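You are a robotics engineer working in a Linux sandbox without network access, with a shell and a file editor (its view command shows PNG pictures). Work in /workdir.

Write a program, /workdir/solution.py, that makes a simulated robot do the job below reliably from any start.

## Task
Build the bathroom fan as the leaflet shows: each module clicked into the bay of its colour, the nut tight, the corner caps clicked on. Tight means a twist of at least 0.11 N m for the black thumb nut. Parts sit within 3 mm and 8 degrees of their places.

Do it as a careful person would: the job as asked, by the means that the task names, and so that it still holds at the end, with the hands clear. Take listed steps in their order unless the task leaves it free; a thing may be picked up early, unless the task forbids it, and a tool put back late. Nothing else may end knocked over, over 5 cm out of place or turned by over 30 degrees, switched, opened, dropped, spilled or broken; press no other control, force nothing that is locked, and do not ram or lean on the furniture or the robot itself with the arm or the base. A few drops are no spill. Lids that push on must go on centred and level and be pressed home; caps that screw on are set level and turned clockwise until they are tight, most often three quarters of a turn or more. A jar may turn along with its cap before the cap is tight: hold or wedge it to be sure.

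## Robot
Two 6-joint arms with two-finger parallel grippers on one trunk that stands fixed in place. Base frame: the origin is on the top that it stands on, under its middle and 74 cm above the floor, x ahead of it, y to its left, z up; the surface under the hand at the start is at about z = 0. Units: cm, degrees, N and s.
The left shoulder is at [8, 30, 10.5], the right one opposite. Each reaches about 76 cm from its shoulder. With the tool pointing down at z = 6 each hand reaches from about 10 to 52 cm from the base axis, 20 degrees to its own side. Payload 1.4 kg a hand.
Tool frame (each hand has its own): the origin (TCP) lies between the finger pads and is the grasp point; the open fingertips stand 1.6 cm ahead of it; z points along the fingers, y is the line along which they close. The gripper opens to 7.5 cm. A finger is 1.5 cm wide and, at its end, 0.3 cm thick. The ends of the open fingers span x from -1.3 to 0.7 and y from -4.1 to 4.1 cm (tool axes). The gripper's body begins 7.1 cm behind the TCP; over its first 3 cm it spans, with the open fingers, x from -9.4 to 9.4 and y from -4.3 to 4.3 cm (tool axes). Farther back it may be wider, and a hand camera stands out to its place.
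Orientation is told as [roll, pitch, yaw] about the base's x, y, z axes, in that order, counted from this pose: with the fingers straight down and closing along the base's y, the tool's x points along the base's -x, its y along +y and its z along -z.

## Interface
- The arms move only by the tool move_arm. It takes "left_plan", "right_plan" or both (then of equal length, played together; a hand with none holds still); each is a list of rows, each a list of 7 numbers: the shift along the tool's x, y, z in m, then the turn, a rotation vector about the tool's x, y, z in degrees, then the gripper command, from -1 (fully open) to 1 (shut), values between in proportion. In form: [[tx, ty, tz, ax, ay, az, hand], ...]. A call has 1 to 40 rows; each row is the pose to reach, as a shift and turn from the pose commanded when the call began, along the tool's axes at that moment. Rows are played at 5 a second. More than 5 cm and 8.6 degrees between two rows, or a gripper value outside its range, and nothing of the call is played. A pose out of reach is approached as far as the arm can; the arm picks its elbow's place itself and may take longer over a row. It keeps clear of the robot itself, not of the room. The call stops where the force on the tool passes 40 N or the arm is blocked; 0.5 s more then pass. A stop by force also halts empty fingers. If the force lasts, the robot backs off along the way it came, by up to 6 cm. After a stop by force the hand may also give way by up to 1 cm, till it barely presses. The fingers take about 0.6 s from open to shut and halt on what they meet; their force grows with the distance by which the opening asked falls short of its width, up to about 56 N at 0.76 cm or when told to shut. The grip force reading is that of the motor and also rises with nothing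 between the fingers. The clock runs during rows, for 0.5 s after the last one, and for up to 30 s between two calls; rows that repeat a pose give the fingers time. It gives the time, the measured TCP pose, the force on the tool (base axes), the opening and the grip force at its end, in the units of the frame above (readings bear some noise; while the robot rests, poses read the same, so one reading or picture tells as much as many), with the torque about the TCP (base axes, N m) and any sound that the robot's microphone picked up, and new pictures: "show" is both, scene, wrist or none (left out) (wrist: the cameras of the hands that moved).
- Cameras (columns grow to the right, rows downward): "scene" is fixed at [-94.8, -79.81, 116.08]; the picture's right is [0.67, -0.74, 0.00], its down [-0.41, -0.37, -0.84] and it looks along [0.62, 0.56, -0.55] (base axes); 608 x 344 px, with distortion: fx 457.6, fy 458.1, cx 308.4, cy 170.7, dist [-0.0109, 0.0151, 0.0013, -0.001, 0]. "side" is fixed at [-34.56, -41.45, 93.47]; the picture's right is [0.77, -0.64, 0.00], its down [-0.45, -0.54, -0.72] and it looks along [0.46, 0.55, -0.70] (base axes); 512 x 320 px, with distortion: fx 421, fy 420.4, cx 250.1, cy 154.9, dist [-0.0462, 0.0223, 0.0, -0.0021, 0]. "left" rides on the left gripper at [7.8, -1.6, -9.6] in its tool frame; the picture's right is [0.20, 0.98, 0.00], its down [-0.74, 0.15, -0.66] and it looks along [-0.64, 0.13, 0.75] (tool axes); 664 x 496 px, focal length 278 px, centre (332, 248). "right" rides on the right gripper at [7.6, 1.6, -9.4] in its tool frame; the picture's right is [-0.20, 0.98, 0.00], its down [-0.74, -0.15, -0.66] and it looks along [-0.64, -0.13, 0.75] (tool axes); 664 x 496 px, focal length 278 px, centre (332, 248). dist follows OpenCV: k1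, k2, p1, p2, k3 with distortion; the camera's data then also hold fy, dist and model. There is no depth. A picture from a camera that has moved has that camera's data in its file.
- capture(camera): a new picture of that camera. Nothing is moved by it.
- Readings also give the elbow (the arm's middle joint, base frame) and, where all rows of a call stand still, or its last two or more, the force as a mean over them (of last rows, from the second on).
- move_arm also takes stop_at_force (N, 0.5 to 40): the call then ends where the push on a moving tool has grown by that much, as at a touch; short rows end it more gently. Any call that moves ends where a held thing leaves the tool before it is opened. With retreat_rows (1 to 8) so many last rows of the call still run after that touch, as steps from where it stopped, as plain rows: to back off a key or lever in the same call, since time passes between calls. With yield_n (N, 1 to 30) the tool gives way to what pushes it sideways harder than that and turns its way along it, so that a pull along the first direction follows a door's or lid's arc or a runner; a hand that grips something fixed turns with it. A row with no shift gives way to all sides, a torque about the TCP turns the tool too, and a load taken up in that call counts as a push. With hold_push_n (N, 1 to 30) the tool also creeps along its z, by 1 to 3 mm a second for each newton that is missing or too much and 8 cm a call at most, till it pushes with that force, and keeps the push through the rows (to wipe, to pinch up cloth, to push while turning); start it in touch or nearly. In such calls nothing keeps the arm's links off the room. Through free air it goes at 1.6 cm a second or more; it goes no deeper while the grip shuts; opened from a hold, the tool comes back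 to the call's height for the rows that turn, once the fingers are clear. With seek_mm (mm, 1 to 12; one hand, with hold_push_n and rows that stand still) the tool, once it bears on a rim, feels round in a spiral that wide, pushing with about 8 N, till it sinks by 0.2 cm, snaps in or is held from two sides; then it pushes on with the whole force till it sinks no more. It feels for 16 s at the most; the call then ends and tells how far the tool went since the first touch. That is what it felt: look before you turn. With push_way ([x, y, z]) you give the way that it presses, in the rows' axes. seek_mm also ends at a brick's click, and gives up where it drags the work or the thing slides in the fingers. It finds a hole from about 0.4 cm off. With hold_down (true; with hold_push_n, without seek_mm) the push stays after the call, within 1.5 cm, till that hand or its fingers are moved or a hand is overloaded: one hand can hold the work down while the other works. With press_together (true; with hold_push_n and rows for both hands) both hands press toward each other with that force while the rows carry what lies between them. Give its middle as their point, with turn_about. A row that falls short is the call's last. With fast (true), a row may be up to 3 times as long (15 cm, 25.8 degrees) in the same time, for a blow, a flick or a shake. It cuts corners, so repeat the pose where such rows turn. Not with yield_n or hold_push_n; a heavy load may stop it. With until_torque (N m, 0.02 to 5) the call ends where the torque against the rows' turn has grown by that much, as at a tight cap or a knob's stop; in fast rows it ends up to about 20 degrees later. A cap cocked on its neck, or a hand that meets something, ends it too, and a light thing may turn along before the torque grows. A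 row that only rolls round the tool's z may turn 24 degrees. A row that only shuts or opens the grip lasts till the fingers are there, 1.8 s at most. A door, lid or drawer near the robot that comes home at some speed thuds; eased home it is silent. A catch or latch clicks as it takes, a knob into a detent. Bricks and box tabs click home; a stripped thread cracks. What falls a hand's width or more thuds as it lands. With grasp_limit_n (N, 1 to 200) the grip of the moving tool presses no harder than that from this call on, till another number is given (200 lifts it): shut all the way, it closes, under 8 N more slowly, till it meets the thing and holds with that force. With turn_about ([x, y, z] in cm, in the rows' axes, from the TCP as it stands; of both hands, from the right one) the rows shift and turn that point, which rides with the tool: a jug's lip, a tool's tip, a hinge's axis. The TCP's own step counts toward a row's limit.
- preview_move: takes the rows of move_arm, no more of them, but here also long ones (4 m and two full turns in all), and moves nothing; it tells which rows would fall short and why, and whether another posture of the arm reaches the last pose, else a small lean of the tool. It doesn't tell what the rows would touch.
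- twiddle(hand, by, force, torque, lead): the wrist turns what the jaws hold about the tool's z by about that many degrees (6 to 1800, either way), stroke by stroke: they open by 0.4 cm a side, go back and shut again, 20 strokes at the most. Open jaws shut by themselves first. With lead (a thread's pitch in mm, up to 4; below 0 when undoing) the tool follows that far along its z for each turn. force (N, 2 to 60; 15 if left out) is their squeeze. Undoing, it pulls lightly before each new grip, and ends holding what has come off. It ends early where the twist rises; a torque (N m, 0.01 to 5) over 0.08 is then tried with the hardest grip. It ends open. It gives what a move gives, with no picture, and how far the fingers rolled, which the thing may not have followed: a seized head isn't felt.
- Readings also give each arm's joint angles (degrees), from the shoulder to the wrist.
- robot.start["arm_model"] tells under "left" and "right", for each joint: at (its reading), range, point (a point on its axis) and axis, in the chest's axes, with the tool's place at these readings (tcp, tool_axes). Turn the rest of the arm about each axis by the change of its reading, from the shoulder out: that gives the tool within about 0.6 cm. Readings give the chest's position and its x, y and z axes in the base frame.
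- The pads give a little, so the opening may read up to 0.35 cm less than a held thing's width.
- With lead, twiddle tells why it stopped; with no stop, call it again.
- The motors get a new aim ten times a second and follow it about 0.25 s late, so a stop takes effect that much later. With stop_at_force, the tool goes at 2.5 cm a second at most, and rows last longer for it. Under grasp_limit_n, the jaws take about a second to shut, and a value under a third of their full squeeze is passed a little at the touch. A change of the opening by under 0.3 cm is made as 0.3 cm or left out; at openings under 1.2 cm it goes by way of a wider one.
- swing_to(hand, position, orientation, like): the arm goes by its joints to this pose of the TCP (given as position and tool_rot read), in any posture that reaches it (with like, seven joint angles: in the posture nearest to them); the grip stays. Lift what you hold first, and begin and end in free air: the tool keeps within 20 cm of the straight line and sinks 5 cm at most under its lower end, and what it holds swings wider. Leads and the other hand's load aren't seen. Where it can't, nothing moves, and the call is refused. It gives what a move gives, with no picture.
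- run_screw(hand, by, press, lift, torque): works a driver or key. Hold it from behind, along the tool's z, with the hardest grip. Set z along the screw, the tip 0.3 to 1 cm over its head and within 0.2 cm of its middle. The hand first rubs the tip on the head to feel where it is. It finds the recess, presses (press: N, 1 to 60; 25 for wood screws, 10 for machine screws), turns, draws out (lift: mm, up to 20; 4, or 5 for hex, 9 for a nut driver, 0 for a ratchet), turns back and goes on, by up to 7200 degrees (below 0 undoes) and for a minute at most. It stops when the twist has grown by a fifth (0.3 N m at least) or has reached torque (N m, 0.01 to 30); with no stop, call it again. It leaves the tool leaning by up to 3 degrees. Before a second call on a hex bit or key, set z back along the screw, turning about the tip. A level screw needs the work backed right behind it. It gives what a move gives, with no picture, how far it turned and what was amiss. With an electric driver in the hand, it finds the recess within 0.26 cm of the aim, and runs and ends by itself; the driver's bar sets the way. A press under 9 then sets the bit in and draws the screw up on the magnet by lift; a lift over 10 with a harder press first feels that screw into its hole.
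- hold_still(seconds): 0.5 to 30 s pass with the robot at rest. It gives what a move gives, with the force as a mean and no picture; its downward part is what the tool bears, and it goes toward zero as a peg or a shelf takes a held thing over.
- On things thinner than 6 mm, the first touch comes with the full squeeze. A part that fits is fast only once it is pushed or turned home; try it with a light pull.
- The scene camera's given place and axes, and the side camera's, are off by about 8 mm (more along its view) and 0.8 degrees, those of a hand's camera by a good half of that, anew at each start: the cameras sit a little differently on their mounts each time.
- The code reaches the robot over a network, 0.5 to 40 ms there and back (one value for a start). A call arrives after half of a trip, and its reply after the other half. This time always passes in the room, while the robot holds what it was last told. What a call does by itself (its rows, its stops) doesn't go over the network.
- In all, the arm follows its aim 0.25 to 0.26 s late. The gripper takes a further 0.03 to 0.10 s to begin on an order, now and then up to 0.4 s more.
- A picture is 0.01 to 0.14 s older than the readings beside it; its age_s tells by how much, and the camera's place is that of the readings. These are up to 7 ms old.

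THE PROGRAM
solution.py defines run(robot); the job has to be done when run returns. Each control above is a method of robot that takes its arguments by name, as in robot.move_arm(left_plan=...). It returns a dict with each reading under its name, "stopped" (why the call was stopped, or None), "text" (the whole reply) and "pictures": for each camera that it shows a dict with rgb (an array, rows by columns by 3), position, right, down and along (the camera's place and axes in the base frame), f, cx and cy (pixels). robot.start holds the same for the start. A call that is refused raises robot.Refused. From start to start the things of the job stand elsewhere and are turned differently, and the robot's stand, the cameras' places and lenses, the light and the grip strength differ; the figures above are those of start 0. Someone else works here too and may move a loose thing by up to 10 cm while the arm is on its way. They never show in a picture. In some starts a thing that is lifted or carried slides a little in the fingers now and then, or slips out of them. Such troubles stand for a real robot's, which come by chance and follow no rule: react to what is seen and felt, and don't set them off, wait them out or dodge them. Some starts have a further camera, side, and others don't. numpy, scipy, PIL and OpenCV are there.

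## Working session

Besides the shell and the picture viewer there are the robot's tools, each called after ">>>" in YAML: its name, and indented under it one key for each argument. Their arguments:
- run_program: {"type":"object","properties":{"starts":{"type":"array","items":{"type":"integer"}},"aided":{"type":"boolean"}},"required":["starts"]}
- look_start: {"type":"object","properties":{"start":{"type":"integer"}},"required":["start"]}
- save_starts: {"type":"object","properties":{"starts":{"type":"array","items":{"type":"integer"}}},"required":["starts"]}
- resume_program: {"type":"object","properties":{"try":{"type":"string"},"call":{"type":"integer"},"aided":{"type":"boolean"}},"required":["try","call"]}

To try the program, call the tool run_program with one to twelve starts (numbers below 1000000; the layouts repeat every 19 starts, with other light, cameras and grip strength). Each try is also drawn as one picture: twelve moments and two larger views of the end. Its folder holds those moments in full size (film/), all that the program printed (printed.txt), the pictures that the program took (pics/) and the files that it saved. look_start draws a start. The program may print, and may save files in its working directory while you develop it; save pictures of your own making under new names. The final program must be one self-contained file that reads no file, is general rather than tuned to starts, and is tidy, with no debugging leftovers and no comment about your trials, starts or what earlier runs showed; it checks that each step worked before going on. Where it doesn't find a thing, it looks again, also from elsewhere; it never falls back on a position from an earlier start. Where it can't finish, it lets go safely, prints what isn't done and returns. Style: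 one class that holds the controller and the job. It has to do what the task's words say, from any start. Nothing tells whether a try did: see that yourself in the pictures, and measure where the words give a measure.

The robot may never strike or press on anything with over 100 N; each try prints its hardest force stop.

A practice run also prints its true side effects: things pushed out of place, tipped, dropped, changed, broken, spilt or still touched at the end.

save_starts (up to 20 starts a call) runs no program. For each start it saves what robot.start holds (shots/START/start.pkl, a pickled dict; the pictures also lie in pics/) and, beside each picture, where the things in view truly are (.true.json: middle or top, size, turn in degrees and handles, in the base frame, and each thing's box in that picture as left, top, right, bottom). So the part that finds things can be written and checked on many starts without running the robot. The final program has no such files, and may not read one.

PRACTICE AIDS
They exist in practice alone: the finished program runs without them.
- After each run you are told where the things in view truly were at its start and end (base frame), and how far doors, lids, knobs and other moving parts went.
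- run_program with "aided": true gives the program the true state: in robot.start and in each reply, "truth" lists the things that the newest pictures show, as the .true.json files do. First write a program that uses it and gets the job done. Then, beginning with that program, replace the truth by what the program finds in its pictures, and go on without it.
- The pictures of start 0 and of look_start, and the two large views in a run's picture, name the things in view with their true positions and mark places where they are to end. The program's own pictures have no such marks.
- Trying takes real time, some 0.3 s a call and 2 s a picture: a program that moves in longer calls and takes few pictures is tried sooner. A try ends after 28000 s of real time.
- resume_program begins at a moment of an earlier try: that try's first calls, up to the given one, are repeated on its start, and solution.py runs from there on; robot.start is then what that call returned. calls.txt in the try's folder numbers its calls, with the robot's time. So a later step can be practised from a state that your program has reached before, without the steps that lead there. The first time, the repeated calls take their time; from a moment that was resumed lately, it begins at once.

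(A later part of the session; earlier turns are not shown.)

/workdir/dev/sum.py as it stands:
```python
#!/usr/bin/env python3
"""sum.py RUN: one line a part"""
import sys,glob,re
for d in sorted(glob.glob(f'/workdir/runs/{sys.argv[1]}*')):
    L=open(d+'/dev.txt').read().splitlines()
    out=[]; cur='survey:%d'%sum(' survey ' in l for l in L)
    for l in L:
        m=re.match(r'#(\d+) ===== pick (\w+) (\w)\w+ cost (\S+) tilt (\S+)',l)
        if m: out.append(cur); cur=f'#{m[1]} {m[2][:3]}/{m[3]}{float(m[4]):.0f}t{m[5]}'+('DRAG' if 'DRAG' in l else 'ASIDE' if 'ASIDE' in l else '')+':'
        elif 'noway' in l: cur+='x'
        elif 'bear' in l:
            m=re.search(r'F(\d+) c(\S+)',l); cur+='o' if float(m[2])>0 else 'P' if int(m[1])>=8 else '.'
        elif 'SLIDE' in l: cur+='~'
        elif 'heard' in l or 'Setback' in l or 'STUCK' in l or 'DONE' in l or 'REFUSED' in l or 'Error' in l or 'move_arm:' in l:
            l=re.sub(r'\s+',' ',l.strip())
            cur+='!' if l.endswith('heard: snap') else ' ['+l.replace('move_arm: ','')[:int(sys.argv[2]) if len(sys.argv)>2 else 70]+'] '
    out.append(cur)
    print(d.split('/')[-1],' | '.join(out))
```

```bash
cd /workdir && cat src/c_see.py
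```

```text
    # ------------------------------------------------------------------ fitting shapes to pictures

    def view_of(self, arm, reply):
        """A hand camera's picture with the readings that go with it."""
        picture = reply["pictures"][arm.name]
        rgb = np.asarray(picture["rgb"], np.float32)
        return self.placed(Record(arm=arm, posture=arm.posture, width=arm.width, load=arm.load, f=picture["f"],
                                  centre=np.array([picture["cx"], picture["cy"]]) - 0.5, rgb=rgb, image=self.vivid(rgb)))

    @staticmethod
    def vivid(rgb):
        """The picture with its shadows lifted and its colours made stronger, so that faint edges show."""
        lifted = 255 * (rgb / 255) ** 0.7
        return 2 * lifted - lifted.mean(2, keepdims=True)

    def placed(self, view):
        view.tool = self.tool(view.arm, view.posture)
        view.camera = view.tool @ self.true_mount(view.arm)
        return view

    def fixed_view(self, picture):
        """A picture of a fixed camera, freed of its distortion."""
        centre = np.array([picture["cx"], picture["cy"]]) - 0.5
        lens = np.array([[picture["f"], 0, centre[0]], [0, picture.get("fy", picture["f"]), centre[1]], [0, 0, 1]])
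        rgb = cv2.undistort(np.asarray(picture["rgb"], np.float32), lens, np.array(picture.get("dist", [0.0] * 5)))
        return Record(arm=None, camera=self.stated_camera(picture), f=picture["f"], centre=centre, rgb=rgb)

    @staticmethod
    def pixels(view, points):
        inside = (points - view.camera[:3, 3]) @ view.camera[:3, :3]
        return view.f * inside[..., :2] / np.maximum(inside[..., 2:], 0.01) + view.centre

    @staticmethod
    def sample(image, pixels):
        flat = pixels.reshape(-1, 2).astype(np.float32)
        rows = np.resize(flat, (-(-len(flat) // 1000), 1000, 2))
        values = cv2.remap(image, rows, None, cv2.INTER_LINEAR, borderMode=cv2.BORDER_REPLICATE)
        return values.reshape((-1,) + image.shape[2:])[:len(flat)].reshape(pixels.shape[:-1] + image.shape[2:])

    @staticmethod
    def in_frame(view, pixels, margin=3):
        return ((pixels > margin) & (pixels < np.array(view.rgb.shape[1::-1]) - 1 - margin)).all(-1)

    @staticmethod
    def drum_edges(eye, radius, top, rims, sign=0):
        """The edges of an upright cylinder; its far rim, near rim and foot, if given, have radii of their own."""
        facing, across = np.arctan2(eye[1], eye[0]), np.arccos(min(radius / np.hypot(*eye[:2]), 0.9))
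        edges = [arc([0, 0, top], rims[0], 24, sign, facing + np.pi, np.pi - across),
                 arc([0, 0, top], rims[1], 12, 0, facing, across)]
        edges += [arc([0, 0, 0], foot, 14, sign, facing, 0.9 * across) for foot in rims[2:]]
        for side in (1, -1) if across > 0.7 else ():
            x, y = radius * np.cos(facing + side * across), radius * np.sin(facing + side * across)
            edges.append(line([x, y, top - 1.3], [x, y, top], 4, side * sign))
        return edges

    @staticmethod
    def box_edges(eye, centre, half, top, sign=0, chamfer=0.0):
        """The outline of a box."""
        edges = []
        upper, lower = list(sides(centre, half, top)), list(sides(centre, half - chamfer, 0))
        facing = [(eye - start) @ outward > 0 for start, _, outward in upper]
        for k in range(4):
            start, end, _ = lower[k] if facing[k] else upper[k]
            edges.append(line(start, end, int(4 * np.linalg.norm(end - start)) + 2, sign))
            if facing[k] != facing[k - 1]:
                edges.append(line(lower[k][0], upper[k][0], 4, sign if facing[k - 1] else -sign, 0.25))
        return edges

    @staticmethod
    def past_drum(eye, points, radius, top):
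        """Which points beside an upright cylinder the eye sees past it."""
        way = points + (eye - points) * np.linspace(0, 1, 12)[:, None, None] * (top - points[:, 2:]) / (eye[2] - points[:, 2:])
        return (np.hypot(way[..., 0], way[..., 1]) > radius).all(0)

    def motor_edges(self, eye):
        facing, across = np.arctan2(eye[1], eye[0]), np.arccos(min(2.06 / np.hypot(*eye[:2]), 0.9))
        edges = self.drum_edges(eye, 2.08, 3.55, (1.99, 2.02, 2.06))
        edges += [arc([0, 0, z], 2.07, 16, 0, facing, 0.85 * across) for z in COPPER_BAND]
        for side in (1, -1):
            lug = np.vstack(self.box_edges(eye, np.array([side * LUG.middle, 0]), LUG.half, LUG.top, 1))
            edges.append(lug[self.past_drum(eye, lug[:, :3], 2.0, 3.6)])
        return edges

    def housing_edges(self, eye):
        edges = [line(start, end, 26, -1, 0.2) for start, end, _ in sides(0, 8, PLATE)]
        fitted = [part.kind for part in self.parts if part.fitted]
        for name, centre in BAYS.items():
            half = np.array(KINDS[name].half)
            for (start, end, outward), (outer_start, outer_end, _) in zip(sides(centre, half + 0.035, BAY_WALL),
                                                                          sides(centre, half + 0.224, BAY_WALL)):
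                towards = (eye - start) @ outward
                if towards < -0.5:
                    edges.append(line(outer_start, outer_end, 5, -1))
                if name not in fitted and towards > 0.5:
                    edges.append(line(start, end, 8, 1, 0.2))
                elif name not in fitted:
                    edges.append(line(start - [0, 0, 0.47], end - [0, 0, 0.47], 4, 1, 0.35))
        facing = np.arctan2(eye[1], eye[0])
        edges.append(arc([0, 0, PLATE], 4.6, 30, 1, facing, 1.4))
        if "motor" not in fitted:
            deep = np.vstack([arc([0, 0, 1.13], 4.6, 24, 1, facing + np.pi, 1.2)]
                             + [arc([0, 0, CUP_RIM], radius, 16, sign, middle, 1.25)
                                for radius, sign in ((2.44, -1), (2.11, 1)) for middle in (np.pi / 2, -np.pi / 2)])
            at_rim = eye + (deep[:, :3] - eye) * (eye[2] - PLATE) / (eye[2] - deep[:, 2:3])
            edges.append(deep[np.hypot(at_rim[:, 0], at_rim[:, 1]) < 4.45])
        return edges

    @staticmethod
    def grille_edges(eye):
        edges = [line(start, end, 20, -1, 0.1) for start, end, outward in sides(0, 8, GRILLE_FACE)
                 if (eye - start) @ outward < 0]
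        edges += [line(start, end, 10, 0, 0.1) for start, end, outward in sides(0, 8, GRILLE_FACE)
                  if (eye - start) @ outward >= 0]
        for half, sign in ((5.15, 1), (4.65, -1), (4.2, 1), (3.75, -1), (3.3, 1), (2.85, -1)):
            for start, end, outward in sides(0, half, GRILLE_FACE):
                if sign * (eye - start) @ outward > 0:
                    middle = (start + end) / 2
                    edges += [line(start, middle, 5, sign, 0.2), line(middle, end, 5, sign, 0.2)]
        return edges

    def edges(self, kind, eye):
        """Samples on the edges that a thing shows to an eye placed so in the thing's own frame."""
        if kind == "housing":
            return np.vstack(self.housing_edges(eye))
        if kind == "grille":
            return np.vstack(self.grille_edges(eye))
        if kind == "motor":
            return np.vstack(self.motor_edges(eye))
        if kind == "impeller":
            near = np.arctan2(eye[1], eye[0])
            return np.vstack(self.drum_edges(eye, 1.62, 2.4, (1.6, 1.6))
                             + [arc([0, 0, 2.4], 0.465, 7, 1, near, 1.4), arc([0, 0, 2.4], 0.37, 7, 1, near + np.pi, 1.4)])
        if kind == "nut":
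            return np.vstack(self.drum_edges(eye, 1.1, 1.4, (1.07, 1.065, 1.01), 1))
        if kind == "cap":
            return np.vstack(self.drum_edges(eye, 0.775, 1.4, (0.758, 0.773, 0.73)))
        return np.vstack(self.box_edges(eye, 0, np.array(KINDS[kind].half) - 0.025, KINDS[kind].top, int(kind == "black"), 0.03))

    def turned_to_lugs(self, view, pose):
        """The motor's pose, turned so that its lugs lie where the view is darkest."""
        yaws = np.arange(0, 360, 2.0)
        face = np.stack(grid([2.2, 2.4], [-0.1, 0.1], [0.3, 0.7, 1.1]), 1)
        points = carried(turn("z", yaws), face).reshape(-1, 3)
        seen = self.past_drum(np.linalg.solve(pose, view.camera[:, 3])[:3], points, 2.1, 3.6)
        points = carried(pose, points)
        seen &= self.unhidden(view.camera[:3, 3], points, [hull_planes(carried(view.tool, corners))
                                                           for corners in self.hand_solids(view.width)])
        shade = np.log(self.sample(view.rgb, self.pixels(view, points)).max(1) + 8)
        darkness = np.where(seen, np.median(shade[seen]) - shade - 0.3, 0).reshape(2, len(yaws) // 2, -1).sum((0, 2))
        return pose @ turn("z", yaws[np.argmax(darkness)])

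    @staticmethod
    def hand_solids(width):
        """The hand as convex bodies in the tool's frame."""
        (tip, knee, shoulder), back = FINGER_FRONT, FINGER_BACK
        pieces = [[tip, knee, back[0], back[1], back[0] + [0, 0.2, 0], back[1] + [0, 0.5, 0]],
                  [knee, shoulder, back[1], back[3], back[1] + [0, 0.5, 0], back[3] + [0, 2.2, 0],
                   [0.7, 2.5, -7.0], [-5.5, 2.5, -7.0]]]
        solids = [np.stack(grid([-7.8, 0.9], [-4.9, 4.9], [-11.0, -6.1]), 1)]
        for piece, side in itertools.product(pieces, (1, -1)):
            corners = np.vstack([piece, np.multiply(piece, [1, 0, 1])])
            solids.append((corners + [0, width / 2, 0]) * [1, side, 1])
        return solids

    def screens(self, view, subject):
        """The planes of the convex bodies that may hide a thing in a view."""
        solids = [carried(view.tool, corners) for corners in self.hand_solids(view.width)]
        for thing in self.parts + [self.housing]:
            held = view.load is not None and view.load.part is thing
            pose = view.tool @ view.load.pose if held else thing.pose
            if pose is None or thing is subject or (view.load is not None and view.load.part is subject):
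                continue
            if thing is self.housing and subject.fitted:
                continue
            if thing.fitted or held or thing is self.housing or thing.kind in ("motor", "grille"):
                solids += [carried(pose, block_corners(block)) for block in BLOCKS[thing.kind]]
        return [hull_planes(corners) for corners in solids]

    @staticmethod
    def unhidden(eye, points, screens, margin=0.06):
        """Which points the eye sees past all the bodies."""
        seen, rays = np.ones(len(points), bool), points - eye
        for planes in screens:
            rate = rays @ planes[:, :3].T
            when = (margin - planes[:, :3] @ eye - planes[:, 3]) / np.where(np.abs(rate) < 1e-9, 1e-9, rate)
            enters = np.where(rate < 0, when, -np.inf).max(1)
            leaves = np.where(rate >= 0, when, np.inf).min(1)
            seen &= ~((enters < leaves) & (enters < 1) & (leaves > 0))
        return seen

    def visible_edges(self, view, thing, pose, screens):
        """The edge samples that the view shows, and their share of all."""
        edges = self.edges(thing.kind, np.linalg.solve(pose, view.camera[:, 3])[:3])
        if view.load is not None and view.load.part is thing:
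            edges = np.vstack([edges, view.load.lettering])
        points = carried(pose, edges[:, :3])
        seen = self.in_frame(view, self.pixels(view, points)) & self.unhidden(view.camera[:3, 3], points, screens)
        return edges[seen], seen.mean()

    def projected(self, view, edges, pose):
        """The samples' places in the picture and their normals there."""
        pixels = self.pixels(view, carried(pose, edges[:, :3]))
        along = self.pixels(view, carried(pose, edges[:, :3] + 0.01 * edges[:, 3:6])) - pixels
        along /= np.linalg.norm(along, axis=-1, keepdims=True) + 1e-12
        return pixels, along[..., ::-1] * [-1, 1]

    @staticmethod
    def pixel_slopes(view, edges, pose, normals):
        """How far each sample moves along its normal for a twist of the pose."""
        points = carried(pose, edges[:, :3])
        inside = (points - view.camera[:3, 3]) @ view.camera[:3, :3]
        slope = np.c_[normals, -(normals * inside[:, :2]).sum(1) / inside[:, 2]] * view.f / inside[:, 2:]
        slope = slope @ view.camera[:3, :3].T
        return np.c_[slope, np.radians(np.cross(points - pose[:3, 3], slope))]

    @staticmethod
    def edge_maps(image, slack):
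        """The strength of edges within so many pixels: rising in 16 directions, then either way in 8."""
        smooth = cv2.GaussianBlur(image, (0, 0), 0.9)
        dx, dy = (cv2.Sobel(smooth, -1, k, 1 - k, ksize=1) for k in (1, 0))
        slopes = [dx * float(np.cos(angle)) + dy * float(np.sin(angle)) for angle in np.arange(8) * np.pi / 8]
        sizes = np.sqrt([cv2.transform(slope * slope, np.ones((1, 3))) for slope in slopes])
        strength = np.maximum(sizes - np.roll(sizes, 4, 0), 0)
        strength /= strength + 20
        rising = np.array([cv2.transform(slope, np.ones((1, 3))) >= 0 for slope in slopes])
        disc = cv2.getStructuringElement(cv2.MORPH_ELLIPSE, (2 * slack + 1,) * 2)
        return np.array([cv2.blur(cv2.dilate(layer, disc), (slack | 1, slack | 1))
                         for layer in (*(strength * rising), *(strength * ~rising), *strength)])

    def best_match(self, view, edges, poses, slack):
        """The one of many poses at which the edges lie best on the picture's."""
        pixels, normals = self.projected(view, edges, poses)
        pixels = np.clip(pixels.round().astype(int), 0, np.array(view.rgb.shape[1::-1]) - 1)
        low, high = np.maximum(pixels.min((0, 1)) - 4, 0), pixels.max((0, 1)) + 5
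        maps = self.edge_maps(view.image[low[1]:high[1], low[0]:high[0]], slack)
        way = np.round(np.arctan2(normals[..., 1], normals[..., 0]) * 8 / np.pi).astype(int) + 8 * (edges[:, 6] < 0)
        layer = np.where(edges[:, 6] == 0, 16 + way % 8, way % 16)
        return poses[np.argmax(maps[layer, pixels[..., 1] - low[1], pixels[..., 0] - low[0]].mean(1))]

    def search(self, view, edges, pose, doubt):
        """Looks for the edges, from coarse to fine, in all directions in which the pose is in doubt."""
        edges = edges[::1 + len(edges) // 120]
        slopes, root = self.pixel_slopes(view, edges, pose, self.projected(view, edges, pose)[1]), np.linalg.cholesky(doubt)
        _, sizes, axes = np.linalg.svd(slopes @ root / len(edges) ** 0.5, full_matrices=False)
        reach = 2.8 * sizes
        while reach.max() > 1.6:
            step = next(step for step in 1.2 ** np.arange(1, 40) if np.prod(2 * (reach / step).round() + 1) < 6000)
            counts = (reach / step).round()
            offsets = np.stack(grid(*[np.arange(-count, count + 1) for count in counts]), 1) * step / (sizes + 1e-9)
            twists = offsets[np.linalg.norm(offsets, axis=1) < 4.2] @ axes @ root.T
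            poses = shift(*(pose[:3, 3] + twists[:, :3]).T)
            poses[:, :3, :3] = Rotation.from_rotvec(twists[:, 3:], degrees=True).as_matrix() @ pose[:3, :3]
            pose, reach = self.best_match(view, edges, poses, int(0.75 * step)), np.minimum(reach, 1.1 * step)
        return pose

    def edge_offsets(self, view, pixels, normals, signs, reach):
        """How far along its normal each sample finds an edge, and that edge's contrast."""
        steps = np.arange(-reach - 1.25, reach + 1.3, 0.5)
        spots = pixels[:, None] + normals[:, None] * steps[:, None]
        along = (normals[:, ::-1] * [1, -1])[:, None]
        profile = sum(self.sample(view.image, spots + k * along) for k in (-1, -0.33, 0.33, 1)) / 4
        change, steps = profile[:, 3:] - profile[:, :-3], (steps[3:] + steps[:-3]) / 2
        contrast = np.linalg.norm(change, axis=2) * (change.sum(2) * signs[:, None] >= 0)
        before, here, after = contrast[:, :-2], contrast[:, 1:-1], contrast[:, 2:]
        peaks = here * (here >= before) * (here > after)
        pick = np.arange(len(pixels)), np.argmax(peaks * np.exp(-0.5 * (steps[1:-1] / reach) ** 2), 1)
        bend = np.minimum(before[pick] - 2 * here[pick] + after[pick], -1e-6)
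        return steps[1:-1][pick[1]] + 0.25 * np.clip((before[pick] - after[pick]) / bend, -2, 2), peaks[pick]

    def refine(self, view, edges, pose, expected, doubt, reaches, swell=0.025):
        """Fits a pose to the picture's edges.

        "doubt" is the covariance of its twist from the expected one; the outline may look larger or smaller by "swell".
        """
        prior, radial = block_diag(np.linalg.inv(doubt), 1), edges[:, :3] - edges[:, :3].mean(0)
        radial *= swell / np.linalg.norm(radial, axis=1).mean()
        for reach in reaches:
            pixels, normals = self.projected(view, edges, pose)
            offsets, contrast = self.edge_offsets(view, pixels, normals, edges[:, 6], reach)
            jacobian, step = self.pixel_slopes(view, edges, pose, normals), np.zeros(7)
            jacobian = np.c_[jacobian, (jacobian[:, :3] @ pose[:3, :3] * radial).sum(1)]
            for scale in (reach, reach / 2, reach / 3):
                weight = np.clip((contrast - 5) / 25, 0, 1) / (1 + ((offsets - jacobian @ step) / scale) ** 2) ** 2
                known = 4 * (jacobian.T * weight) @ jacobian + prior
                step = np.linalg.solve(known, 4 * jacobian.T @ (weight * offsets) + prior[:, :6] @ twist_between(pose, expected))
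            pose = twisted(pose, step[:6])
        agree = (np.abs(offsets - jacobian @ step) < 0.8) & (contrast > 9)
        return Record(pose=pose, information=np.linalg.inv(np.linalg.inv(known)[:6, :6]) - prior[:6, :6],
                      quality=agree.mean(), count=agree.sum(), view=view)

    def match(self, view, thing, expected, doubt):
        """The best fit of a thing's shape near its expected pose; None if too little of it is in view."""
        screens, pose = self.screens(view, thing), expected
        for reaches in (None, (3, 2), (1.5, 1.5)):
            edges, share = self.visible_edges(view, thing, pose, screens)
            if len(edges) < 14:
                return None
            if reaches is None:
                pose = self.search(view, edges, pose, doubt)
            else:
                fit = self.refine(view, edges, pose, expected, doubt, reaches)
                pose, fit.share = fit.pose, share
        return fit

    # ------------------------------------------------------------------ calibration

    def sensitivity(self, view, point):
        """How a point seen in a view moves with the unknowns of its arm, and its doubt from the joints' play."""
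        joints = self.jacobian(view.arm, view.posture, point)
        slide, axes = np.eye(6, 3), view.tool[:3, :3]
        full = np.zeros((6, len(self.estimate)))
        full[:, view.arm.unknowns] = np.hstack([
            slide, hinge_twists(np.eye(3)[:2], view.arm.base[:3, 3], point), joints,
            joints[:, 1:4] * self.levers(view.posture), slide @ axes, hinge_twists(axes.T, view.camera[:3, 3], point)])
        return full, (joints * JOINT_PLAY ** 2) @ joints.T + np.diag([0.02] * 3 + [0.05] * 3) ** 2

    def doubt_about(self, view, thing, pose):
        """The covariance of the twist by which a view shows a standing thing off its true pose."""
        slope, play = self.sensitivity(view, pose[:3, 3])
        if thing is self.housing:
            slope[[0, 1, 5], [0, 1, 2]] = -1
        return slope @ self.covariance @ slope.T + play

    def calibrate(self, fit=None, thing=None):
        """Adds a sighting, and fits the housing's place and the arms' errors to all sightings."""
        if fit is not None:
            noise = np.linalg.inv(fit.information + np.diag([1e-2] * 3 + [1e-3] * 3))
            self.sightings.append(Record(view=Record(arm=fit.view.arm, posture=fit.view.posture), thing=thing,
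                                         relative=np.linalg.solve(fit.view.camera, fit.pose), noise=noise))
        prior = np.diag(np.r_[[1e-3] * 3, ARM_DOUBT ** -2, ARM_DOUBT ** -2])
        for _ in range(3 if len(self.sightings) < 8 else 1):
            information, pull = prior.copy(), -prior @ np.r_[0, 0, 0, self.estimate[3:]]
            for arm in self.arms:
                mount = slice(arm.unknowns.stop - 6, arm.unknowns.stop)
                for found, weight in arm.fingers:
                    information[mount, mount] += weight / len(arm.fingers) ** 0.5
                    pull[mount] += weight @ (found - self.estimate[mount]) / len(arm.fingers) ** 0.5
                at_home = self.placed(Record(arm=arm, posture=arm.home))
                slope = self.sensitivity(at_home, at_home.tool[:3, 3])[0][:3]
                slope[:, mount] = 0
                information += slope.T @ slope / HOME_DOUBT ** 2
                pull += slope.T @ (self.chain(arm.base, arm.home)[-1] - at_home.tool)[:3, 3] / HOME_DOUBT ** 2
            for sighting in self.sightings:
                pose = self.placed(sighting.view).camera @ sighting.relative
                slope, play = self.sensitivity(sighting.view, pose[:3, 3])
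                if sighting.thing is self.housing:
                    slope[[0, 1, 5], [0, 1, 2]] = -1
                    error, rows = twist_between(pose, self.housing.pose), list(range(6))
                else:
                    error = twist_between(pose, shift(z=-pose[2, 3]) @ upright(pose))
                    rows = [2, 3, 4] if sighting.thing.kind == "grille" else [2]
                weight = np.linalg.inv((sighting.noise + play)[np.ix_(rows, rows)])
                if sighting is not self.sightings[-1]:
                    weight /= 1 + error[rows] @ weight @ error[rows] / (4 * len(rows))
                information += slope[rows].T @ weight @ slope[rows]
                pull += slope[rows].T @ weight @ error[rows]
            self.covariance = np.linalg.inv(information)
            self.estimate = self.estimate + self.covariance @ pull
            if self.housing.pose is not None:
                self.housing.pose = shift(*self.estimate[:2]) @ turn("z", self.estimate[2])
        for part in self.parts:
            if part.fitted:
                part.pose = self.housing.pose @ part.seat

    def measure_fingers(self, view):
        """Finds how the camera sits on the hand from the outline of the wide open fingers."""
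        if len(view.arm.fingers) > 2:
            return None
        edges = []
        for side in (1, -1):
            front, back = ((points + [0, FULL_OPENING / 2, 0]) * [1, side, 1] for points in (FINGER_FRONT, FINGER_BACK))
            edges += [line(front[0], front[1], 14, -side, 0.1), line(front[1], front[2], 14, -side, 0.1),
                      line(back[0], front[0] - [0, 0.25 * side, 0], 4, -side, 0.25), line(back[1], back[0], 8, -side)]
        edges = np.vstack(edges)
        arm = view.arm
        in_tool = Record(**{**vars(view), "camera": arm.mount})
        at_camera, doubt = shift(*arm.mount[:3, 3]), np.diag(ARM_DOUBT[14:] ** 2)
        edges[:, :3] -= arm.mount[:3, 3]
        fit = self.refine(in_tool, edges, self.search(in_tool, edges, at_camera, 2 * doubt), at_camera, doubt, (3, 2, 1.5), 0)
        if fit.quality > 0.6:
            weight = np.linalg.inv(np.linalg.inv(fit.information + 1e-3 * np.eye(6)) + np.diag([.03] * 3 + [.3] * 3) ** 2)
            arm.fingers.append((-twist_between(at_camera, fit.pose), weight))
            self.calibrate()
            self.placed(view)
        return fit

    def sight_housing(self, view):
        """Looks for the housing in a view, learns from it, and gives the fit or None."""
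        if any(sighting.thing is self.housing for sighting in self.sightings):
            guesses = [(self.housing.pose, 2 * self.doubt_about(view, self.housing, self.housing.pose))]
        else:
            guesses = [(pose, np.diag([0.8, 0.8, 1.5, 2.5, 2.5, 3.0]) ** 2) for score, pose in self.spot_bays(view) if score > 1.3]
        for pose, doubt in guesses:
            fit = self.match(view, self.housing, pose, doubt)
            if fit and fit.quality > 0.65 and fit.count > (60 if self.sightings else 130):
                if not self.sightings:
                    self.housing.pose = shift(*fit.pose[:2, 3]) @ turn("z", heading(fit.pose))
                    self.estimate[:3] = *fit.pose[:2, 3], heading(fit.pose)
                self.calibrate(fit, self.housing)
                return fit
        return None
```

```bash
cd /workdir && cat src/a_head.py
```

```text
"""Builds the bathroom fan: motor, impeller, nut, four modules, grille, four caps.

Lengths are in cm, angles in degrees and forces in N. A pose is a 4 x 4 matrix. A twist is a shift and
a rotation vector along the world's axes. A part's origin is the middle of its underside. A posture is
the six joint angles as the motors read them, signed alike for both arms.
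"""
import itertools
import re
from types import SimpleNamespace as Record

import cv2
import numpy as np
from scipy.linalg import block_diag
from scipy.spatial import ConvexHull
from scipy.spatial.transform import Rotation

# The robot.
UPPER_ARM, FOREARM, WRIST, TOOL = 26.4, (-6.0, 24.5), 7.4, (4.4, 0.0, 16.63)
STIFFNESS = np.array([80.0, 80.0, 80.0, 10.0, 10.0, 10.0])      # N m per radian
FRICTION = 1.5                                                  # what the stiff joints lose of a push
FULL_OPENING = 7.5
FINGERS_DOWN = np.diag([-1.0, 1.0, -1.0, 1.0])
FINGER_FRONT = np.array([[0.65, 0.25, 1.55], [0.68, 0.72, -1.13], [0.68, 2.25, -4.8]])
FINGER_BACK = np.array([[-0.62, 0.0, 1.5], [-2.2, 0.0, -0.5], [-2.95, 0.0, -2.5], [-3.95, 0.0, -5.0]])
# Balls (x, y, z, radius) that cover a finger, counted from its pad, and the rest of the hand.
FINGER_BALLS = np.array(
    [[0.45, 0.12, 1.35, 0.22], [-0.45, 0.12, 1.3, 0.22], [0.35, 0.2, 0.5, 0.35], [-1.15, 0.2, 0.4, 0.35],
     [0.25, 0.3, -0.5, 0.45], [-1.9, 0.25, -0.55, 0.45], [0.1, 0.5, -1.9, 0.6], [-2.8, 0.3, -1.35, 0.5],
     [-3.6, 0.35, -2.15, 0.6], [-0.2, 0.8, -3.5, 0.95], [-4.85, 0.5, -3.3, 0.75], [-6.3, 0.7, -4.45, 0.9],
     [-0.3, 1.3, -5.4, 1.25], [-3.0, 1.2, -5.4, 1.25], [-5.6, 1.2, -5.6, 1.25], [-8.5, 1.3, -5.7, 1.25]])
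HAND_BALLS = np.array(
    [[x, y, -7.8, 1.5] for x in (-1.0, -4.4, -7.8) for y in (-3.3, 0.0, 3.3)]
    + [[-4.4, 0.0, -11.2, 3.2], [-4.4, 0.0, -14.5, 3.2], [3.0, 0.0, -11.0, 1.6]])
CAMERA_SIZE = 2.3
# Balls on the links: (number of the joint that carries it, x, y, z, radius).
LINK_BALLS = np.array(
    [[1, 0, 0, 8, 3.4], [1, 0, 0, 14, 3.4], [1, 0, 0, 20, 3.6], [2, 0, 0, 0, 4.6], [2, -5.5, 0, 6, 3.8],
     [2, -6, 0, 12, 3.2], [2, -6, 0, 18, 3.2], [2, -6, 0, 24.5, 3.9], [3, 3.5, 0, -3, 3.0],
     [3, 5.5, 0, -7.4, 3.2], [3, 0, 0, -7.4, 3.2]])
# The mast as blocks (x, y, heading, half x, half y, radius, top).
MAST = [(0, 0, 0, 0, 0, 4.5, 5.0), (-0.5, 0, 0, 0, 0, 2.4, 12.0), (-3.0, 0, 0, 0, 0, 2.6, 22.0), (-7.5, 0, 0, 0, 0, 4.0, 70.0)]
# Balls that the robot keeps its hands out of: at the mast's foot, along an arm's base, and on its first links.
FOOT_BALLS = np.array([[-1.0, 0, 2.0, 4.9], [0.5, 0, 3.2, 4.9], [0, 0, 8.5, 3.3]])
BASE_BALLS = np.array([[0.55, y, -6.3, 3.92] for y in np.linspace(-7.6, 7.6, 11)])
ROOT_BALLS = np.array([[0, 1.6, 0, 0.1, 5.2], [1, 0.6, 0, 27, 6.3]] + [[1, 1 - z / 10, 0, z, 4.15] for z in range(3, 23, 3)])
# What is unknown about an arm: base shift and tilt, joint offsets, sag, camera shift and turn.
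ARM_DOUBT = np.array([2.0, 2.0, 1.0, 0.4, 0.4] + [1.0, 1.5, 1.5, 3.0, 2.5, 2.0] + [0.5] * 3
                     + [0.35] * 3 + [0.35] * 3)
HOME_DOUBT = 0.3                                                # how well the TCP is read at the start
JOINT_PLAY = np.array([0.17, 0.1, 0.12, 0.18, 0.22, 0.22])

# The map of the table: its corner, its cells along x and y, and their size; the chart has cells of 1 cm.
MAP_CORNER, MAP_SHAPE, CELL = np.array([-36.0, -96.0]), (448, 768), 0.25
CHART = MAP_CORNER + np.moveaxis(np.indices(np.array(MAP_SHAPE) // 4), 0, -1)
LEVELS, TALLEST = (0.0, 3.0, 9.0, 18.0), 28.0
# From the logarithms of red, green and blue to brightness, greenness and warmth.
TINTS = np.array([[1 / 3, 1 / 3, 1 / 3], [-0.5, 1, -0.5], [0.5, 0, -0.5]])

# The fan. "half" and "radius" give a part's outline, "nip" the height of the fingertips on it.
PLATE, WELL, BAY_WALL, PIN_TOP, CUP_RIM, PIN = 7.4, 4.6, 7.9, 10.8, 3.6, 6.59
CORNERS = np.array([[-1, -1], [1, -1], [1, 1], [-1, 1]])
BAYS = {"blue": (6.12, 0.0), "black": (-6.12, 0.0), "orange": (0.0, -6.12), "green": (0.0, 6.12)}
MODULE = dict(radius=0.0, top=1.7, nip=0.75, folds=2, entry=7.9, seat=7.4, swivel=3.0, clicks=True)
ROUND = dict(half=(0, 0), folds=12, swivel=0.0, clicks=False)
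KINDS = {
    "motor": Record(**dict(ROUND, radius=2.06, top=3.6, nip=2.5, entry=3.5, seat=1.8, folds=2, swivel=5.0)),
    "impeller": Record(**dict(ROUND, radius=1.61, top=2.4, nip=1.5, entry=9.0, seat=5.5)),
    "nut": Record(**dict(ROUND, radius=1.1, top=1.4, nip=0.4, entry=9.0, seat=8.5)),
    "blue": Record(half=(0.9, 1.2), **MODULE),
    "black": Record(half=(0.9, 1.45), **MODULE),
    "orange": Record(half=(1.6, 0.9), **MODULE),
    "green": Record(half=(2.1, 0.9), **MODULE),
    "grille": Record(**dict(ROUND, radius=1.95, top=3.8, nip=2.65, entry=9.0, seat=7.6, folds=4, swivel=1.5)),
    "cap": Record(**dict(ROUND, radius=0.8, top=1.4, nip=0.4, entry=10.8, seat=9.8, clicks=True)),
}
NUT_HOME, NUT_PITCH, NUT_TORQUE = 7.9, 0.1, 0.18
GRILLE_FACE, SHAFT_TOP, COPPER_BAND = 2.3, 7.2, (1.11, 2.465)
LUG = Record(middle=2.21, half=np.array([0.2, 0.2]), top=1.5)
BAY_COLOURS = {"blue": (0.12, 0.3, 0.6), "black": (0.08, 0.08, 0.08), "orange": (1.0, 0.5, 0.1), "green": (0.15, 0.48, 0.15)}
# A loose part's colours, the telling one first, the radius within which they prevail, and that of its shadow.
LOOKS = {"motor": ("grey orange black", 2.0, 4.0), "impeller": ("grey", 3.6, 5.0), "grille": ("white black", 7.5, 11.5),
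         "nut": ("black", 1.0, 2.0), "cap": ("grey", 0.7, 1.6), "black": ("black grey", 1.2, 2.6),
         "blue": ("blue grey", 1.2, 2.4), "orange": ("orange grey", 1.2, 2.6), "green": ("green grey", 1.3, 3.0)}
STEPS = ([(kind, (0, 0)) for kind in ("motor", "impeller", "nut")] + list(BAYS.items()) + [("grille", (0, 0))]
         + [("cap", place) for place in PIN * CORNERS])
# Upright blocks (x, y, half x, half y, radius, top) that make up a thing.
BLOCKS = {name: [(0, 0, *kind.half, kind.radius, kind.top)] for name, kind in KINDS.items()}
BLOCKS["motor"] += [(0, 0, 0, 0, 0.35, SHAFT_TOP)]
BLOCKS["impeller"] += [(0, 0, 0, 0, 4.3, 1.4)]
BLOCKS["grille"] += [(0, 0, 8, 8, 0, GRILLE_FACE)]
BLOCKS["housing"] = ([(0, 0, 8, 8, 0, PLATE), (0, 0, 9, 9, 0, 1.1), (0, 0, 12, 1.5, 0, 0.6)]
                     + [(*xy, 1.9, 1.9, 0, PLATE) for xy in 6.85 * CORNERS]
                     + [(*xy, 0, 0, 0.8, 9.3) for xy in PIN * CORNERS]
                     + [(*xy, 0, 0, 0.4, PIN_TOP) for xy in PIN * CORNERS])


def shift(x=0.0, y=0.0, z=0.0):
    """The pose, or array of poses, that shifts by so much."""
    way = np.stack(np.broadcast_arrays(x, y, z), -1)
    pose = np.tile(np.eye(4), way.shape[:-1] + (1, 1))
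    pose[..., :3, 3] = way
    return pose


def turn(axis, degrees):
    """The pose, or array of poses, that turns about the axis "x", "y" or "z"."""
    angle = np.radians(degrees)
    i, j = {"x": (1, 2), "y": (2, 0), "z": (0, 1)}[axis]
    pose = np.tile(np.eye(4), np.shape(angle) + (1, 1))
    pose[..., i, i] = pose[..., j, j] = np.cos(angle)
    pose[..., j, i], pose[..., i, j] = np.sin(angle), -np.sin(angle)
    return pose


def carried(pose, points):
    """The points as a pose, or each of an array of poses, carries them."""
    return points @ np.swapaxes(pose[..., :3, :3], -1, -2) + pose[..., None, :3, 3]


def twisted(pose, twist):
    """The pose shifted, and turned about its own origin."""
    result = pose.copy()
    result[:3, :3] = Rotation.from_rotvec(twist[3:], degrees=True).as_matrix() @ pose[:3, :3]
    result[:3, 3] += twist[:3]
    return result


def twist_between(start, end):
    spin = Rotation.from_matrix(end[:3, :3] @ start[:3, :3].T).as_rotvec(degrees=True)
    return np.r_[end[:3, 3] - start[:3, 3], spin]


def hinge_twists(axes, pivots, point):
    """As columns, the twists at a point for one degree about each of these axes."""
    return np.vstack([np.radians(np.cross(axes, point - pivots)).T, np.transpose(axes)])


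def heading(pose):
    return np.degrees(np.arctan2(pose[1, 0], pose[0, 0]))


def slant(pose):
    return np.degrees(np.arccos(np.clip(pose[2, 2], -1, 1)))


def upright(pose):
    return shift(*pose[:3, 3]) @ turn("z", heading(pose))


def grid(*axes):
    """All combinations of the values, as one flat array for each axis."""
    return [values.ravel() for values in np.meshgrid(*axes, indexing="ij")]


def span(reach, step):
    """Evenly spaced values from -reach to reach, zero among them."""
    count = int(np.ceil(reach / step))
    return np.linspace(-reach, reach, 2 * count + 1)


def line(start, end, count, sign=0, trim=0.15):
    """Edge samples (point, tangent, sign); the sign is 1 where it is brighter to the edge's right."""
    start, way = np.array(start, float), np.subtract(end, start)
    points = start + way * np.linspace(trim, 1 - trim, count)[:, None]
    return np.hstack([points, np.tile(np.r_[way / np.linalg.norm(way), sign], (count, 1))])


def arc(centre, radius, count, sign=0, middle=0.0, reach=np.pi):
    """Edge samples on a level circle, anticlockwise, within so many radians of a direction."""
    angle = middle + reach * ((2 * np.arange(count) + 1) / count - 1)
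    outward = np.stack([np.cos(angle), np.sin(angle), np.zeros(count)], 1)
    return np.hstack([centre + radius * outward, np.cross([0, 0, 1], outward), np.full((count, 1), sign)])


def sides(centre, half, z):
    """The four sides of a level rectangle, anticlockwise, as (start, end, outward normal)."""
    for a, b in zip(CORNERS, np.roll(CORNERS, -1, 0)):
        yield np.r_[centre + a * half, z], np.r_[centre + b * half, z], np.r_[(a + b) / 2, 0]


def block_corners(block, bottom=0.0):
    x, y, half_x, half_y, radius, top = block
    outline = arc([x, y, 0], radius, 16)[:, :2] if radius else [x, y] + CORNERS * [half_x, half_y]
    return np.array([[*point, z] for point in outline for z in (bottom, top)])


def disc(radius):
    """A round kernel of that radius in cells."""
    return np.uint8(np.hypot(*np.meshgrid(*[span(np.ceil(radius), 1)] * 2)) <= radius)


def hull_planes(points):
    return np.unique(ConvexHull(points).equations.round(5), axis=0)


class FanBuilder:
    """The controller of both arms and the job."""

    class Stuck(Exception):
        """The job can't go on."""

    class Setback(Exception):
        """A step has failed and may be tried again."""
```

View /workdir/viz/m.png

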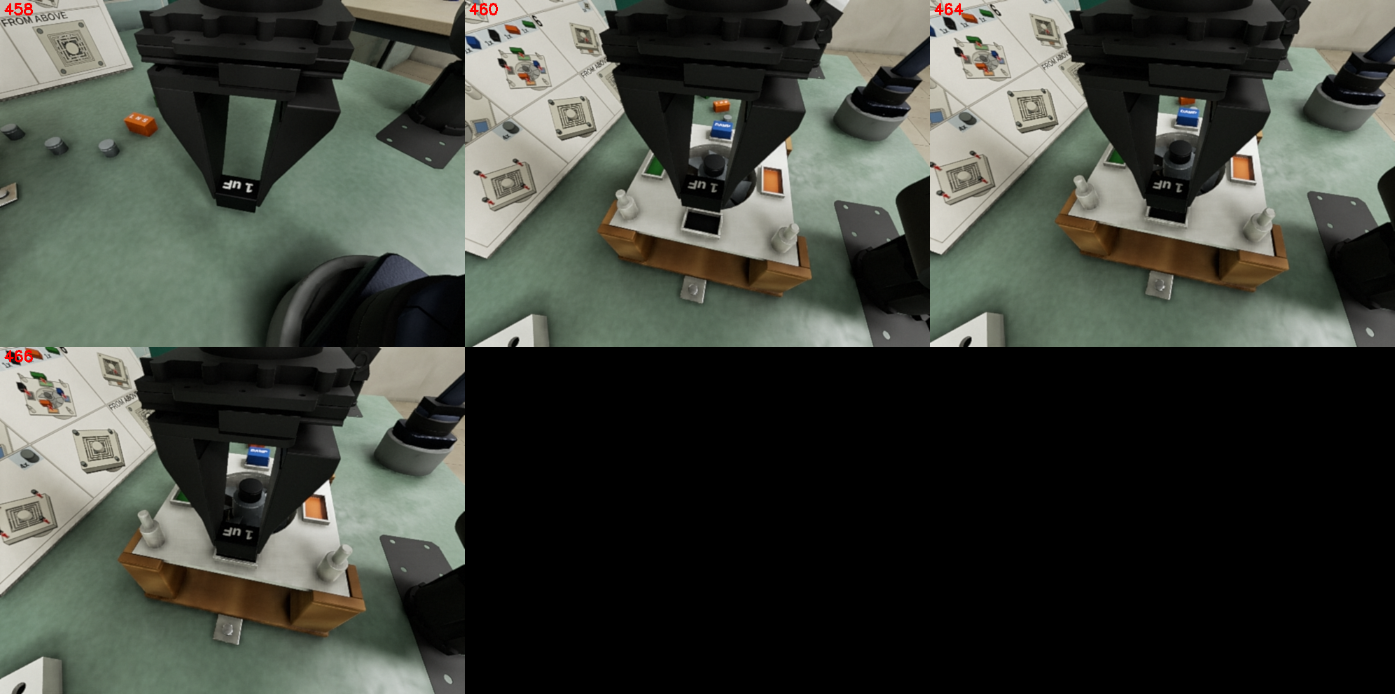

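```bash
cd /workdir && sed -i 's/m=re.search(r.F(\\d+) c(\\S+).,l); cur+=/m=re.search(r"F(\\d+) c(\\S+)",l)\n            if m: cur+=/' dev/sum.py && python3 dev/sum.py 034 60 | tail -5; grep -B2 SLIDE runs/03[234]*/dev.txt | grep -v start18 | cut -c1-140
```

```text
034_start16 survey:17 | #43 mot/l4t15:.o.P | #64 imp/l0t0:....P | #84 nut/l0t0: [Setback: the nut part isn't where it was]  | #90 nut/l0t0:..P | #417 blu/l1t0:..PP!P | #440 bla/l2t5:...P!P | #461 ora/l1t0:...P!P | #484 gre/l6t10:..P!P | #507 gri/l1t5:.oo.P | #530 cap/l4t5:..!P | #551 cap/l3t5:..!P | #571 cap/l8t25:..!P | #592 cap/l5t10:.o!P [DONE t=1164] 
034_start18 survey:18 | #56 mot/l6t10:.o.P | #78 imp/l2t0:....P | #98 nut/l4t0:..oP | #425 blu/l1t0:...PP!P | #449 bla/l2t0:.~~~.oo.oo~.o [#484 REFUSED move_arm row 12 steps farther than a row can; n] 
034_start21 survey:25 | #59 mot/l2t10:.o.P | #80 imp/l0t0:....P | #101 nut/l0t0:..ooP | #431 blu/l5t15:..ooPPPPP!P | #464 bla/l0t0:...P!P | #486 ora/l2t0:...P!P | #509 gre/l1t0:...PP!P | #533 gri/l1t0:.o.P | #557 cap/l8t15: [Setback: the cap part isn't where it was]  | #567 cap/l8t5:.o..!P | #589 cap/l4t0:.o..!P | #612 cap/l4t10:..!P | #631 cap/l14t27DRAG: | #649 cap/l4t5:..!P [DONE t=1363] 
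034_start34 survey:22 | #55 mot/l2t10:.o.P | #75 imp/l2t0:....P | #96 nut/l0t0: [Setback: the nut part has moved]  | #98 nut/l0t0:..P | #425 blu/l1t0: [Setback: the blue part has moved]  | #427 blu/l2t10:..PP!P | #448 bla/l11t15:..oPP!P | #471 ora/l8t25: [Setback: the orange part has moved]  | #474 ora/l8t25:..ooPPPPP!P | #507 gre/l1t0:..PPPP! | #531 gri/l0t0:.oo.P | #555 cap/l4t0: [Setback: the cap part has moved]  | #558 cap/l4t0:.o..!P | #577 cap/l3t0: [Setback: the cap part has moved]  | #580 cap/l3t0:...!P | #598 cap/l5t10:..!P | #617 cap/l13t30DRAG: | #638 cap/l4t5:.o.!P [DONE t=1267] 
034_start36 survey:26 | #59 mot/l2t10:.o.P | #82 imp/l0t0:....P | #103 nut/l1t0:..P | #432 blu/l4t0:..o.PP!Pxx | #460 bla/l18t31DRAG: | #478 bla/l1t5:...P!P | #501 ora/l1t0:...P!P | #526 gre/l2t0: [Setback: no clear way leads to the housing] . | #549 gre/l1t0:..PP!P | #574 gri/l1t0:.o.P | #595 cap/l9t0:...!P | #618 cap/l4t10:.o.!P | #640 cap/l3t5:..!P | #661 cap/l5t0:.o.!P [DONE t=1348] 
runs/032_start1/dev.txt-#57 motor q0.36 n37 off 0.06 0.04 0.06 -0.2 0.4 -0.0
runs/032_start1/dev.txt-#57 motor q0.78 n81 off -0.05 -0.03 -0.52 0.5 -0.7 -0.9
runs/032_start1/dev.txt:#57 SLIDE motor [ 0.14 -0.01  0.5   0.02 -0.92  0.88]
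--
runs/032_start1/dev.txt-#506 black q0.85 n53 off -0.00 0.00 -0.00 -0.0 0.1 0.0
runs/032_start1/dev.txt-#506 black q0.86 n64 off -0.13 -0.06 0.04 -1.0 2.9 0.4
runs/032_start1/dev.txt:#506 SLIDE black [ 0.13 -0.06 -0.04  1.03  2.88 -0.38]
--
runs/032_start2/dev.txt-#120 nut q0.76 n28 off -0.00 -0.00 -0.01 0.0 -0.0 -0.0
runs/032_start2/dev.txt-#120 nut q0.92 n33 off 0.09 0.02 -0.14 -0.2 1.5 0.1
runs/032_start2/dev.txt:#120 SLIDE nut [-0.09  0.02  0.14  0.17  1.5  -0.09]
--
runs/032_start3/dev.txt-#449 black q0.84 n67 off -0.00 0.00 -0.00 -0.1 0.0 -0.1
runs/032_start3/dev.txt-#449 black q0.89 n72 off 0.02 -0.27 0.10 -6.1 0.1 0.2
runs/032_start3/dev.txt:#449 SLIDE black [ 0.27 -0.01 -0.11 -0.11  6.09 -0.14]
--
runs/032_start3/dev.txt-#483 orange q0.84 n64 off -0.01 0.00 -0.00 -0.0 -0.0 -0.1
runs/032_start3/dev.txt-#483 orange q0.97 n74 off -0.14 -0.02 0.08 -0.1 1.8 -0.4
runs/032_start3/dev.txt:#483 SLIDE orange [ 0.13 -0.02 -0.09  0.14  1.84  0.4 ]
--
runs/032_start9/dev.txt-#47 motor q0.39 n39 off 0.02 0.00 0.01 0.0 0.0 -0.2
runs/032_start9/dev.txt-#47 motor q0.83 n85 off -0.38 0.11 -0.24 0.5 3.1 -2.0
runs/032_start9/dev.txt:#47 SLIDE motor [0.43 0.   0.17 0.69 3.11 1.9 ]
--
runs/032_start9/dev.txt-#472 black q0.76 n41 off -0.00 -0.00 -0.00 -0.0 0.0 -0.0
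runs/032_start9/dev.txt-#472 black q0.85 n47 off -0.13 -0.08 0.08 -2.4 2.9 -0.6
runs/032_start9/dev.txt:#472 SLIDE black [ 0.16  0.03 -0.04 -0.43  3.75  0.53]
--
runs/033_start10/dev.txt-#96 impeller q0.26 n11 off -0.08 0.01 -0.06 -0.1 -0.3 0.0
runs/033_start10/dev.txt-#96 impeller q0.80 n35 off -0.22 0.05 -0.06 -0.1 -0.4 -0.2
runs/033_start10/dev.txt:#96 SLIDE impeller [ 0.23 -0.01  0.06  0.01 -0.46  0.24]
--
runs/033_start10/dev.txt-#115 nut q0.70 n28 off 0.01 -0.00 -0.00 0.0 -0.0 -0.0
runs/033_start10/dev.txt-#115 nut q0.82 n33 off 0.09 0.02 -0.12 0.1 1.6 0.4
runs/033_start10/dev.txt:#115 SLIDE nut [-0.09  0.02  0.12 -0.1   1.55 -0.36]
--
runs/033_start10/dev.txt-#119 nut q0.80 n32 off -0.02 -0.00 -0.01 -0.0 0.1 0.0
runs/033_start10/dev.txt-#119 nut q0.93 n37 off 0.04 0.01 -0.10 -0.2 1.2 0.6
runs/033_start10/dev.txt:#119 SLIDE nut [-0.04  0.01  0.1   0.22  1.17 -0.66]
--
runs/033_start11/dev.txt-#87 motor q0.33 n34 off 0.02 -0.03 0.04 0.2 0.1 -0.1
runs/033_start11/dev.txt-#87 motor q0.76 n78 off -0.00 0.03 -0.40 0.6 0.5 -0.2
runs/033_start11/dev.txt:#87 SLIDE motor [0.1  0.01 0.39 0.21 0.77 0.17]
--
runs/033_start11/dev.txt-#478 black q0.71 n52 off -0.01 0.00 -0.01 0.0 0.1 -0.1
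runs/033_start11/dev.txt-#478 black q0.84 n61 off -0.23 -0.02 0.04 0.0 4.4 0.2
runs/033_start11/dev.txt:#478 SLIDE black [ 0.21 -0.02 -0.09 -0.01  4.4  -0.2 ]
--
runs/033_start11/dev.txt-#479 black q0.70 n52 off 0.01 0.00 0.02 -0.1 -0.1 0.2
runs/033_start11/dev.txt-#479 black q0.79 n58 off 0.13 0.02 -0.03 0.1 -1.8 -0.1
runs/033_start11/dev.txt:#479 SLIDE black [-0.12  0.02  0.07 -0.06 -1.83  0.09]
--
runs/033_start11/dev.txt-#635 cap q0.74 n26 off 0.00 0.00 -0.00 0.0 0.0 0.0
runs/033_start11/dev.txt-#635 cap q0.91 n31 off 0.05 -0.01 -0.04 -0.0 1.4 2.3
runs/033_start11/dev.txt:#635 SLIDE cap [-0.03  0.03  0.05  0.14  1.01 -2.47]
--
runs/033_start15/dev.txt-#447 black q0.78 n46 off -0.00 0.00 0.00 0.0 0.1 -0.0
runs/033_start15/dev.txt-#447 black q0.86 n51 off -0.13 -0.02 0.08 -0.1 3.5 0.4
runs/033_start15/dev.txt:#447 SLIDE black [ 0.15 -0.02 -0.05  0.22  3.53 -0.3 ]
--
runs/033_start7/dev.txt-#49 motor q0.68 n73 off -0.00 0.00 0.01 0.0 -0.1 -0.0
runs/033_start7/dev.txt-#49 motor q0.73 n80 off -0.07 -0.01 0.09 0.2 -0.1 3.2
runs/033_start7/dev.txt:#49 SLIDE motor [ 0.05  0.01 -0.1  -0.96 -0.13 -3.1 ]
--
runs/033_start7/dev.txt-#440 blue q0.80 n44 off -0.00 0.00 -0.00 -0.0 0.1 0.0
runs/033_start7/dev.txt-#440 blue q0.89 n49 off 0.05 0.01 -0.12 -0.3 1.2 -0.1
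runs/033_start7/dev.txt:#440 SLIDE blue [-0.05  0.01  0.12  0.27  1.17  0.13]
--
runs/033_start7/dev.txt-#487 orange q0.87 n48 off -0.00 0.00 -0.00 0.1 0.0 0.1
runs/033_start7/dev.txt-#487 orange q0.96 n53 off -0.02 -0.07 -0.12 0.6 1.2 0.2
runs/033_start7/dev.txt:#487 SLIDE orange [-0.07 -0.02  0.12  1.22  0.66 -0.2 ]
--
runs/033_start7/dev.txt-#510 green q0.87 n62 off -0.00 0.01 -0.01 0.2 0.0 0.2
runs/033_start7/dev.txt-#510 green q1.00 n71 off -0.03 -0.07 -0.15 0.5 1.5 0.3
runs/033_start7/dev.txt:#510 SLIDE green [-0.07 -0.03  0.15  1.53  0.56 -0.34]
--
runs/034_start12/dev.txt-#98 nut q0.78 n28 off -0.01 0.00 -0.01 -0.0 -0.1 -0.0
runs/034_start12/dev.txt-#98 nut q0.87 n33 off 0.11 -0.01 -0.18 -0.1 1.4 0.2
runs/034_start12/dev.txt:#98 SLIDE nut [-0.11  0.02  0.18  0.42  1.3  -0.16]
--
runs/034_start13/dev.txt-#559 orange q0.82 n49 off 0.00 0.01 -0.00 0.1 0.0 0.0
runs/034_start13/dev.txt-#559 orange q0.90 n55 off 0.03 0.06 -0.05 3.0 -0.5 0.3
runs/034_start13/dev.txt:#559 SLIDE orange [ 0.06  0.03  0.05 -0.48  3.04 -0.3 ]
--
--
--
--
```

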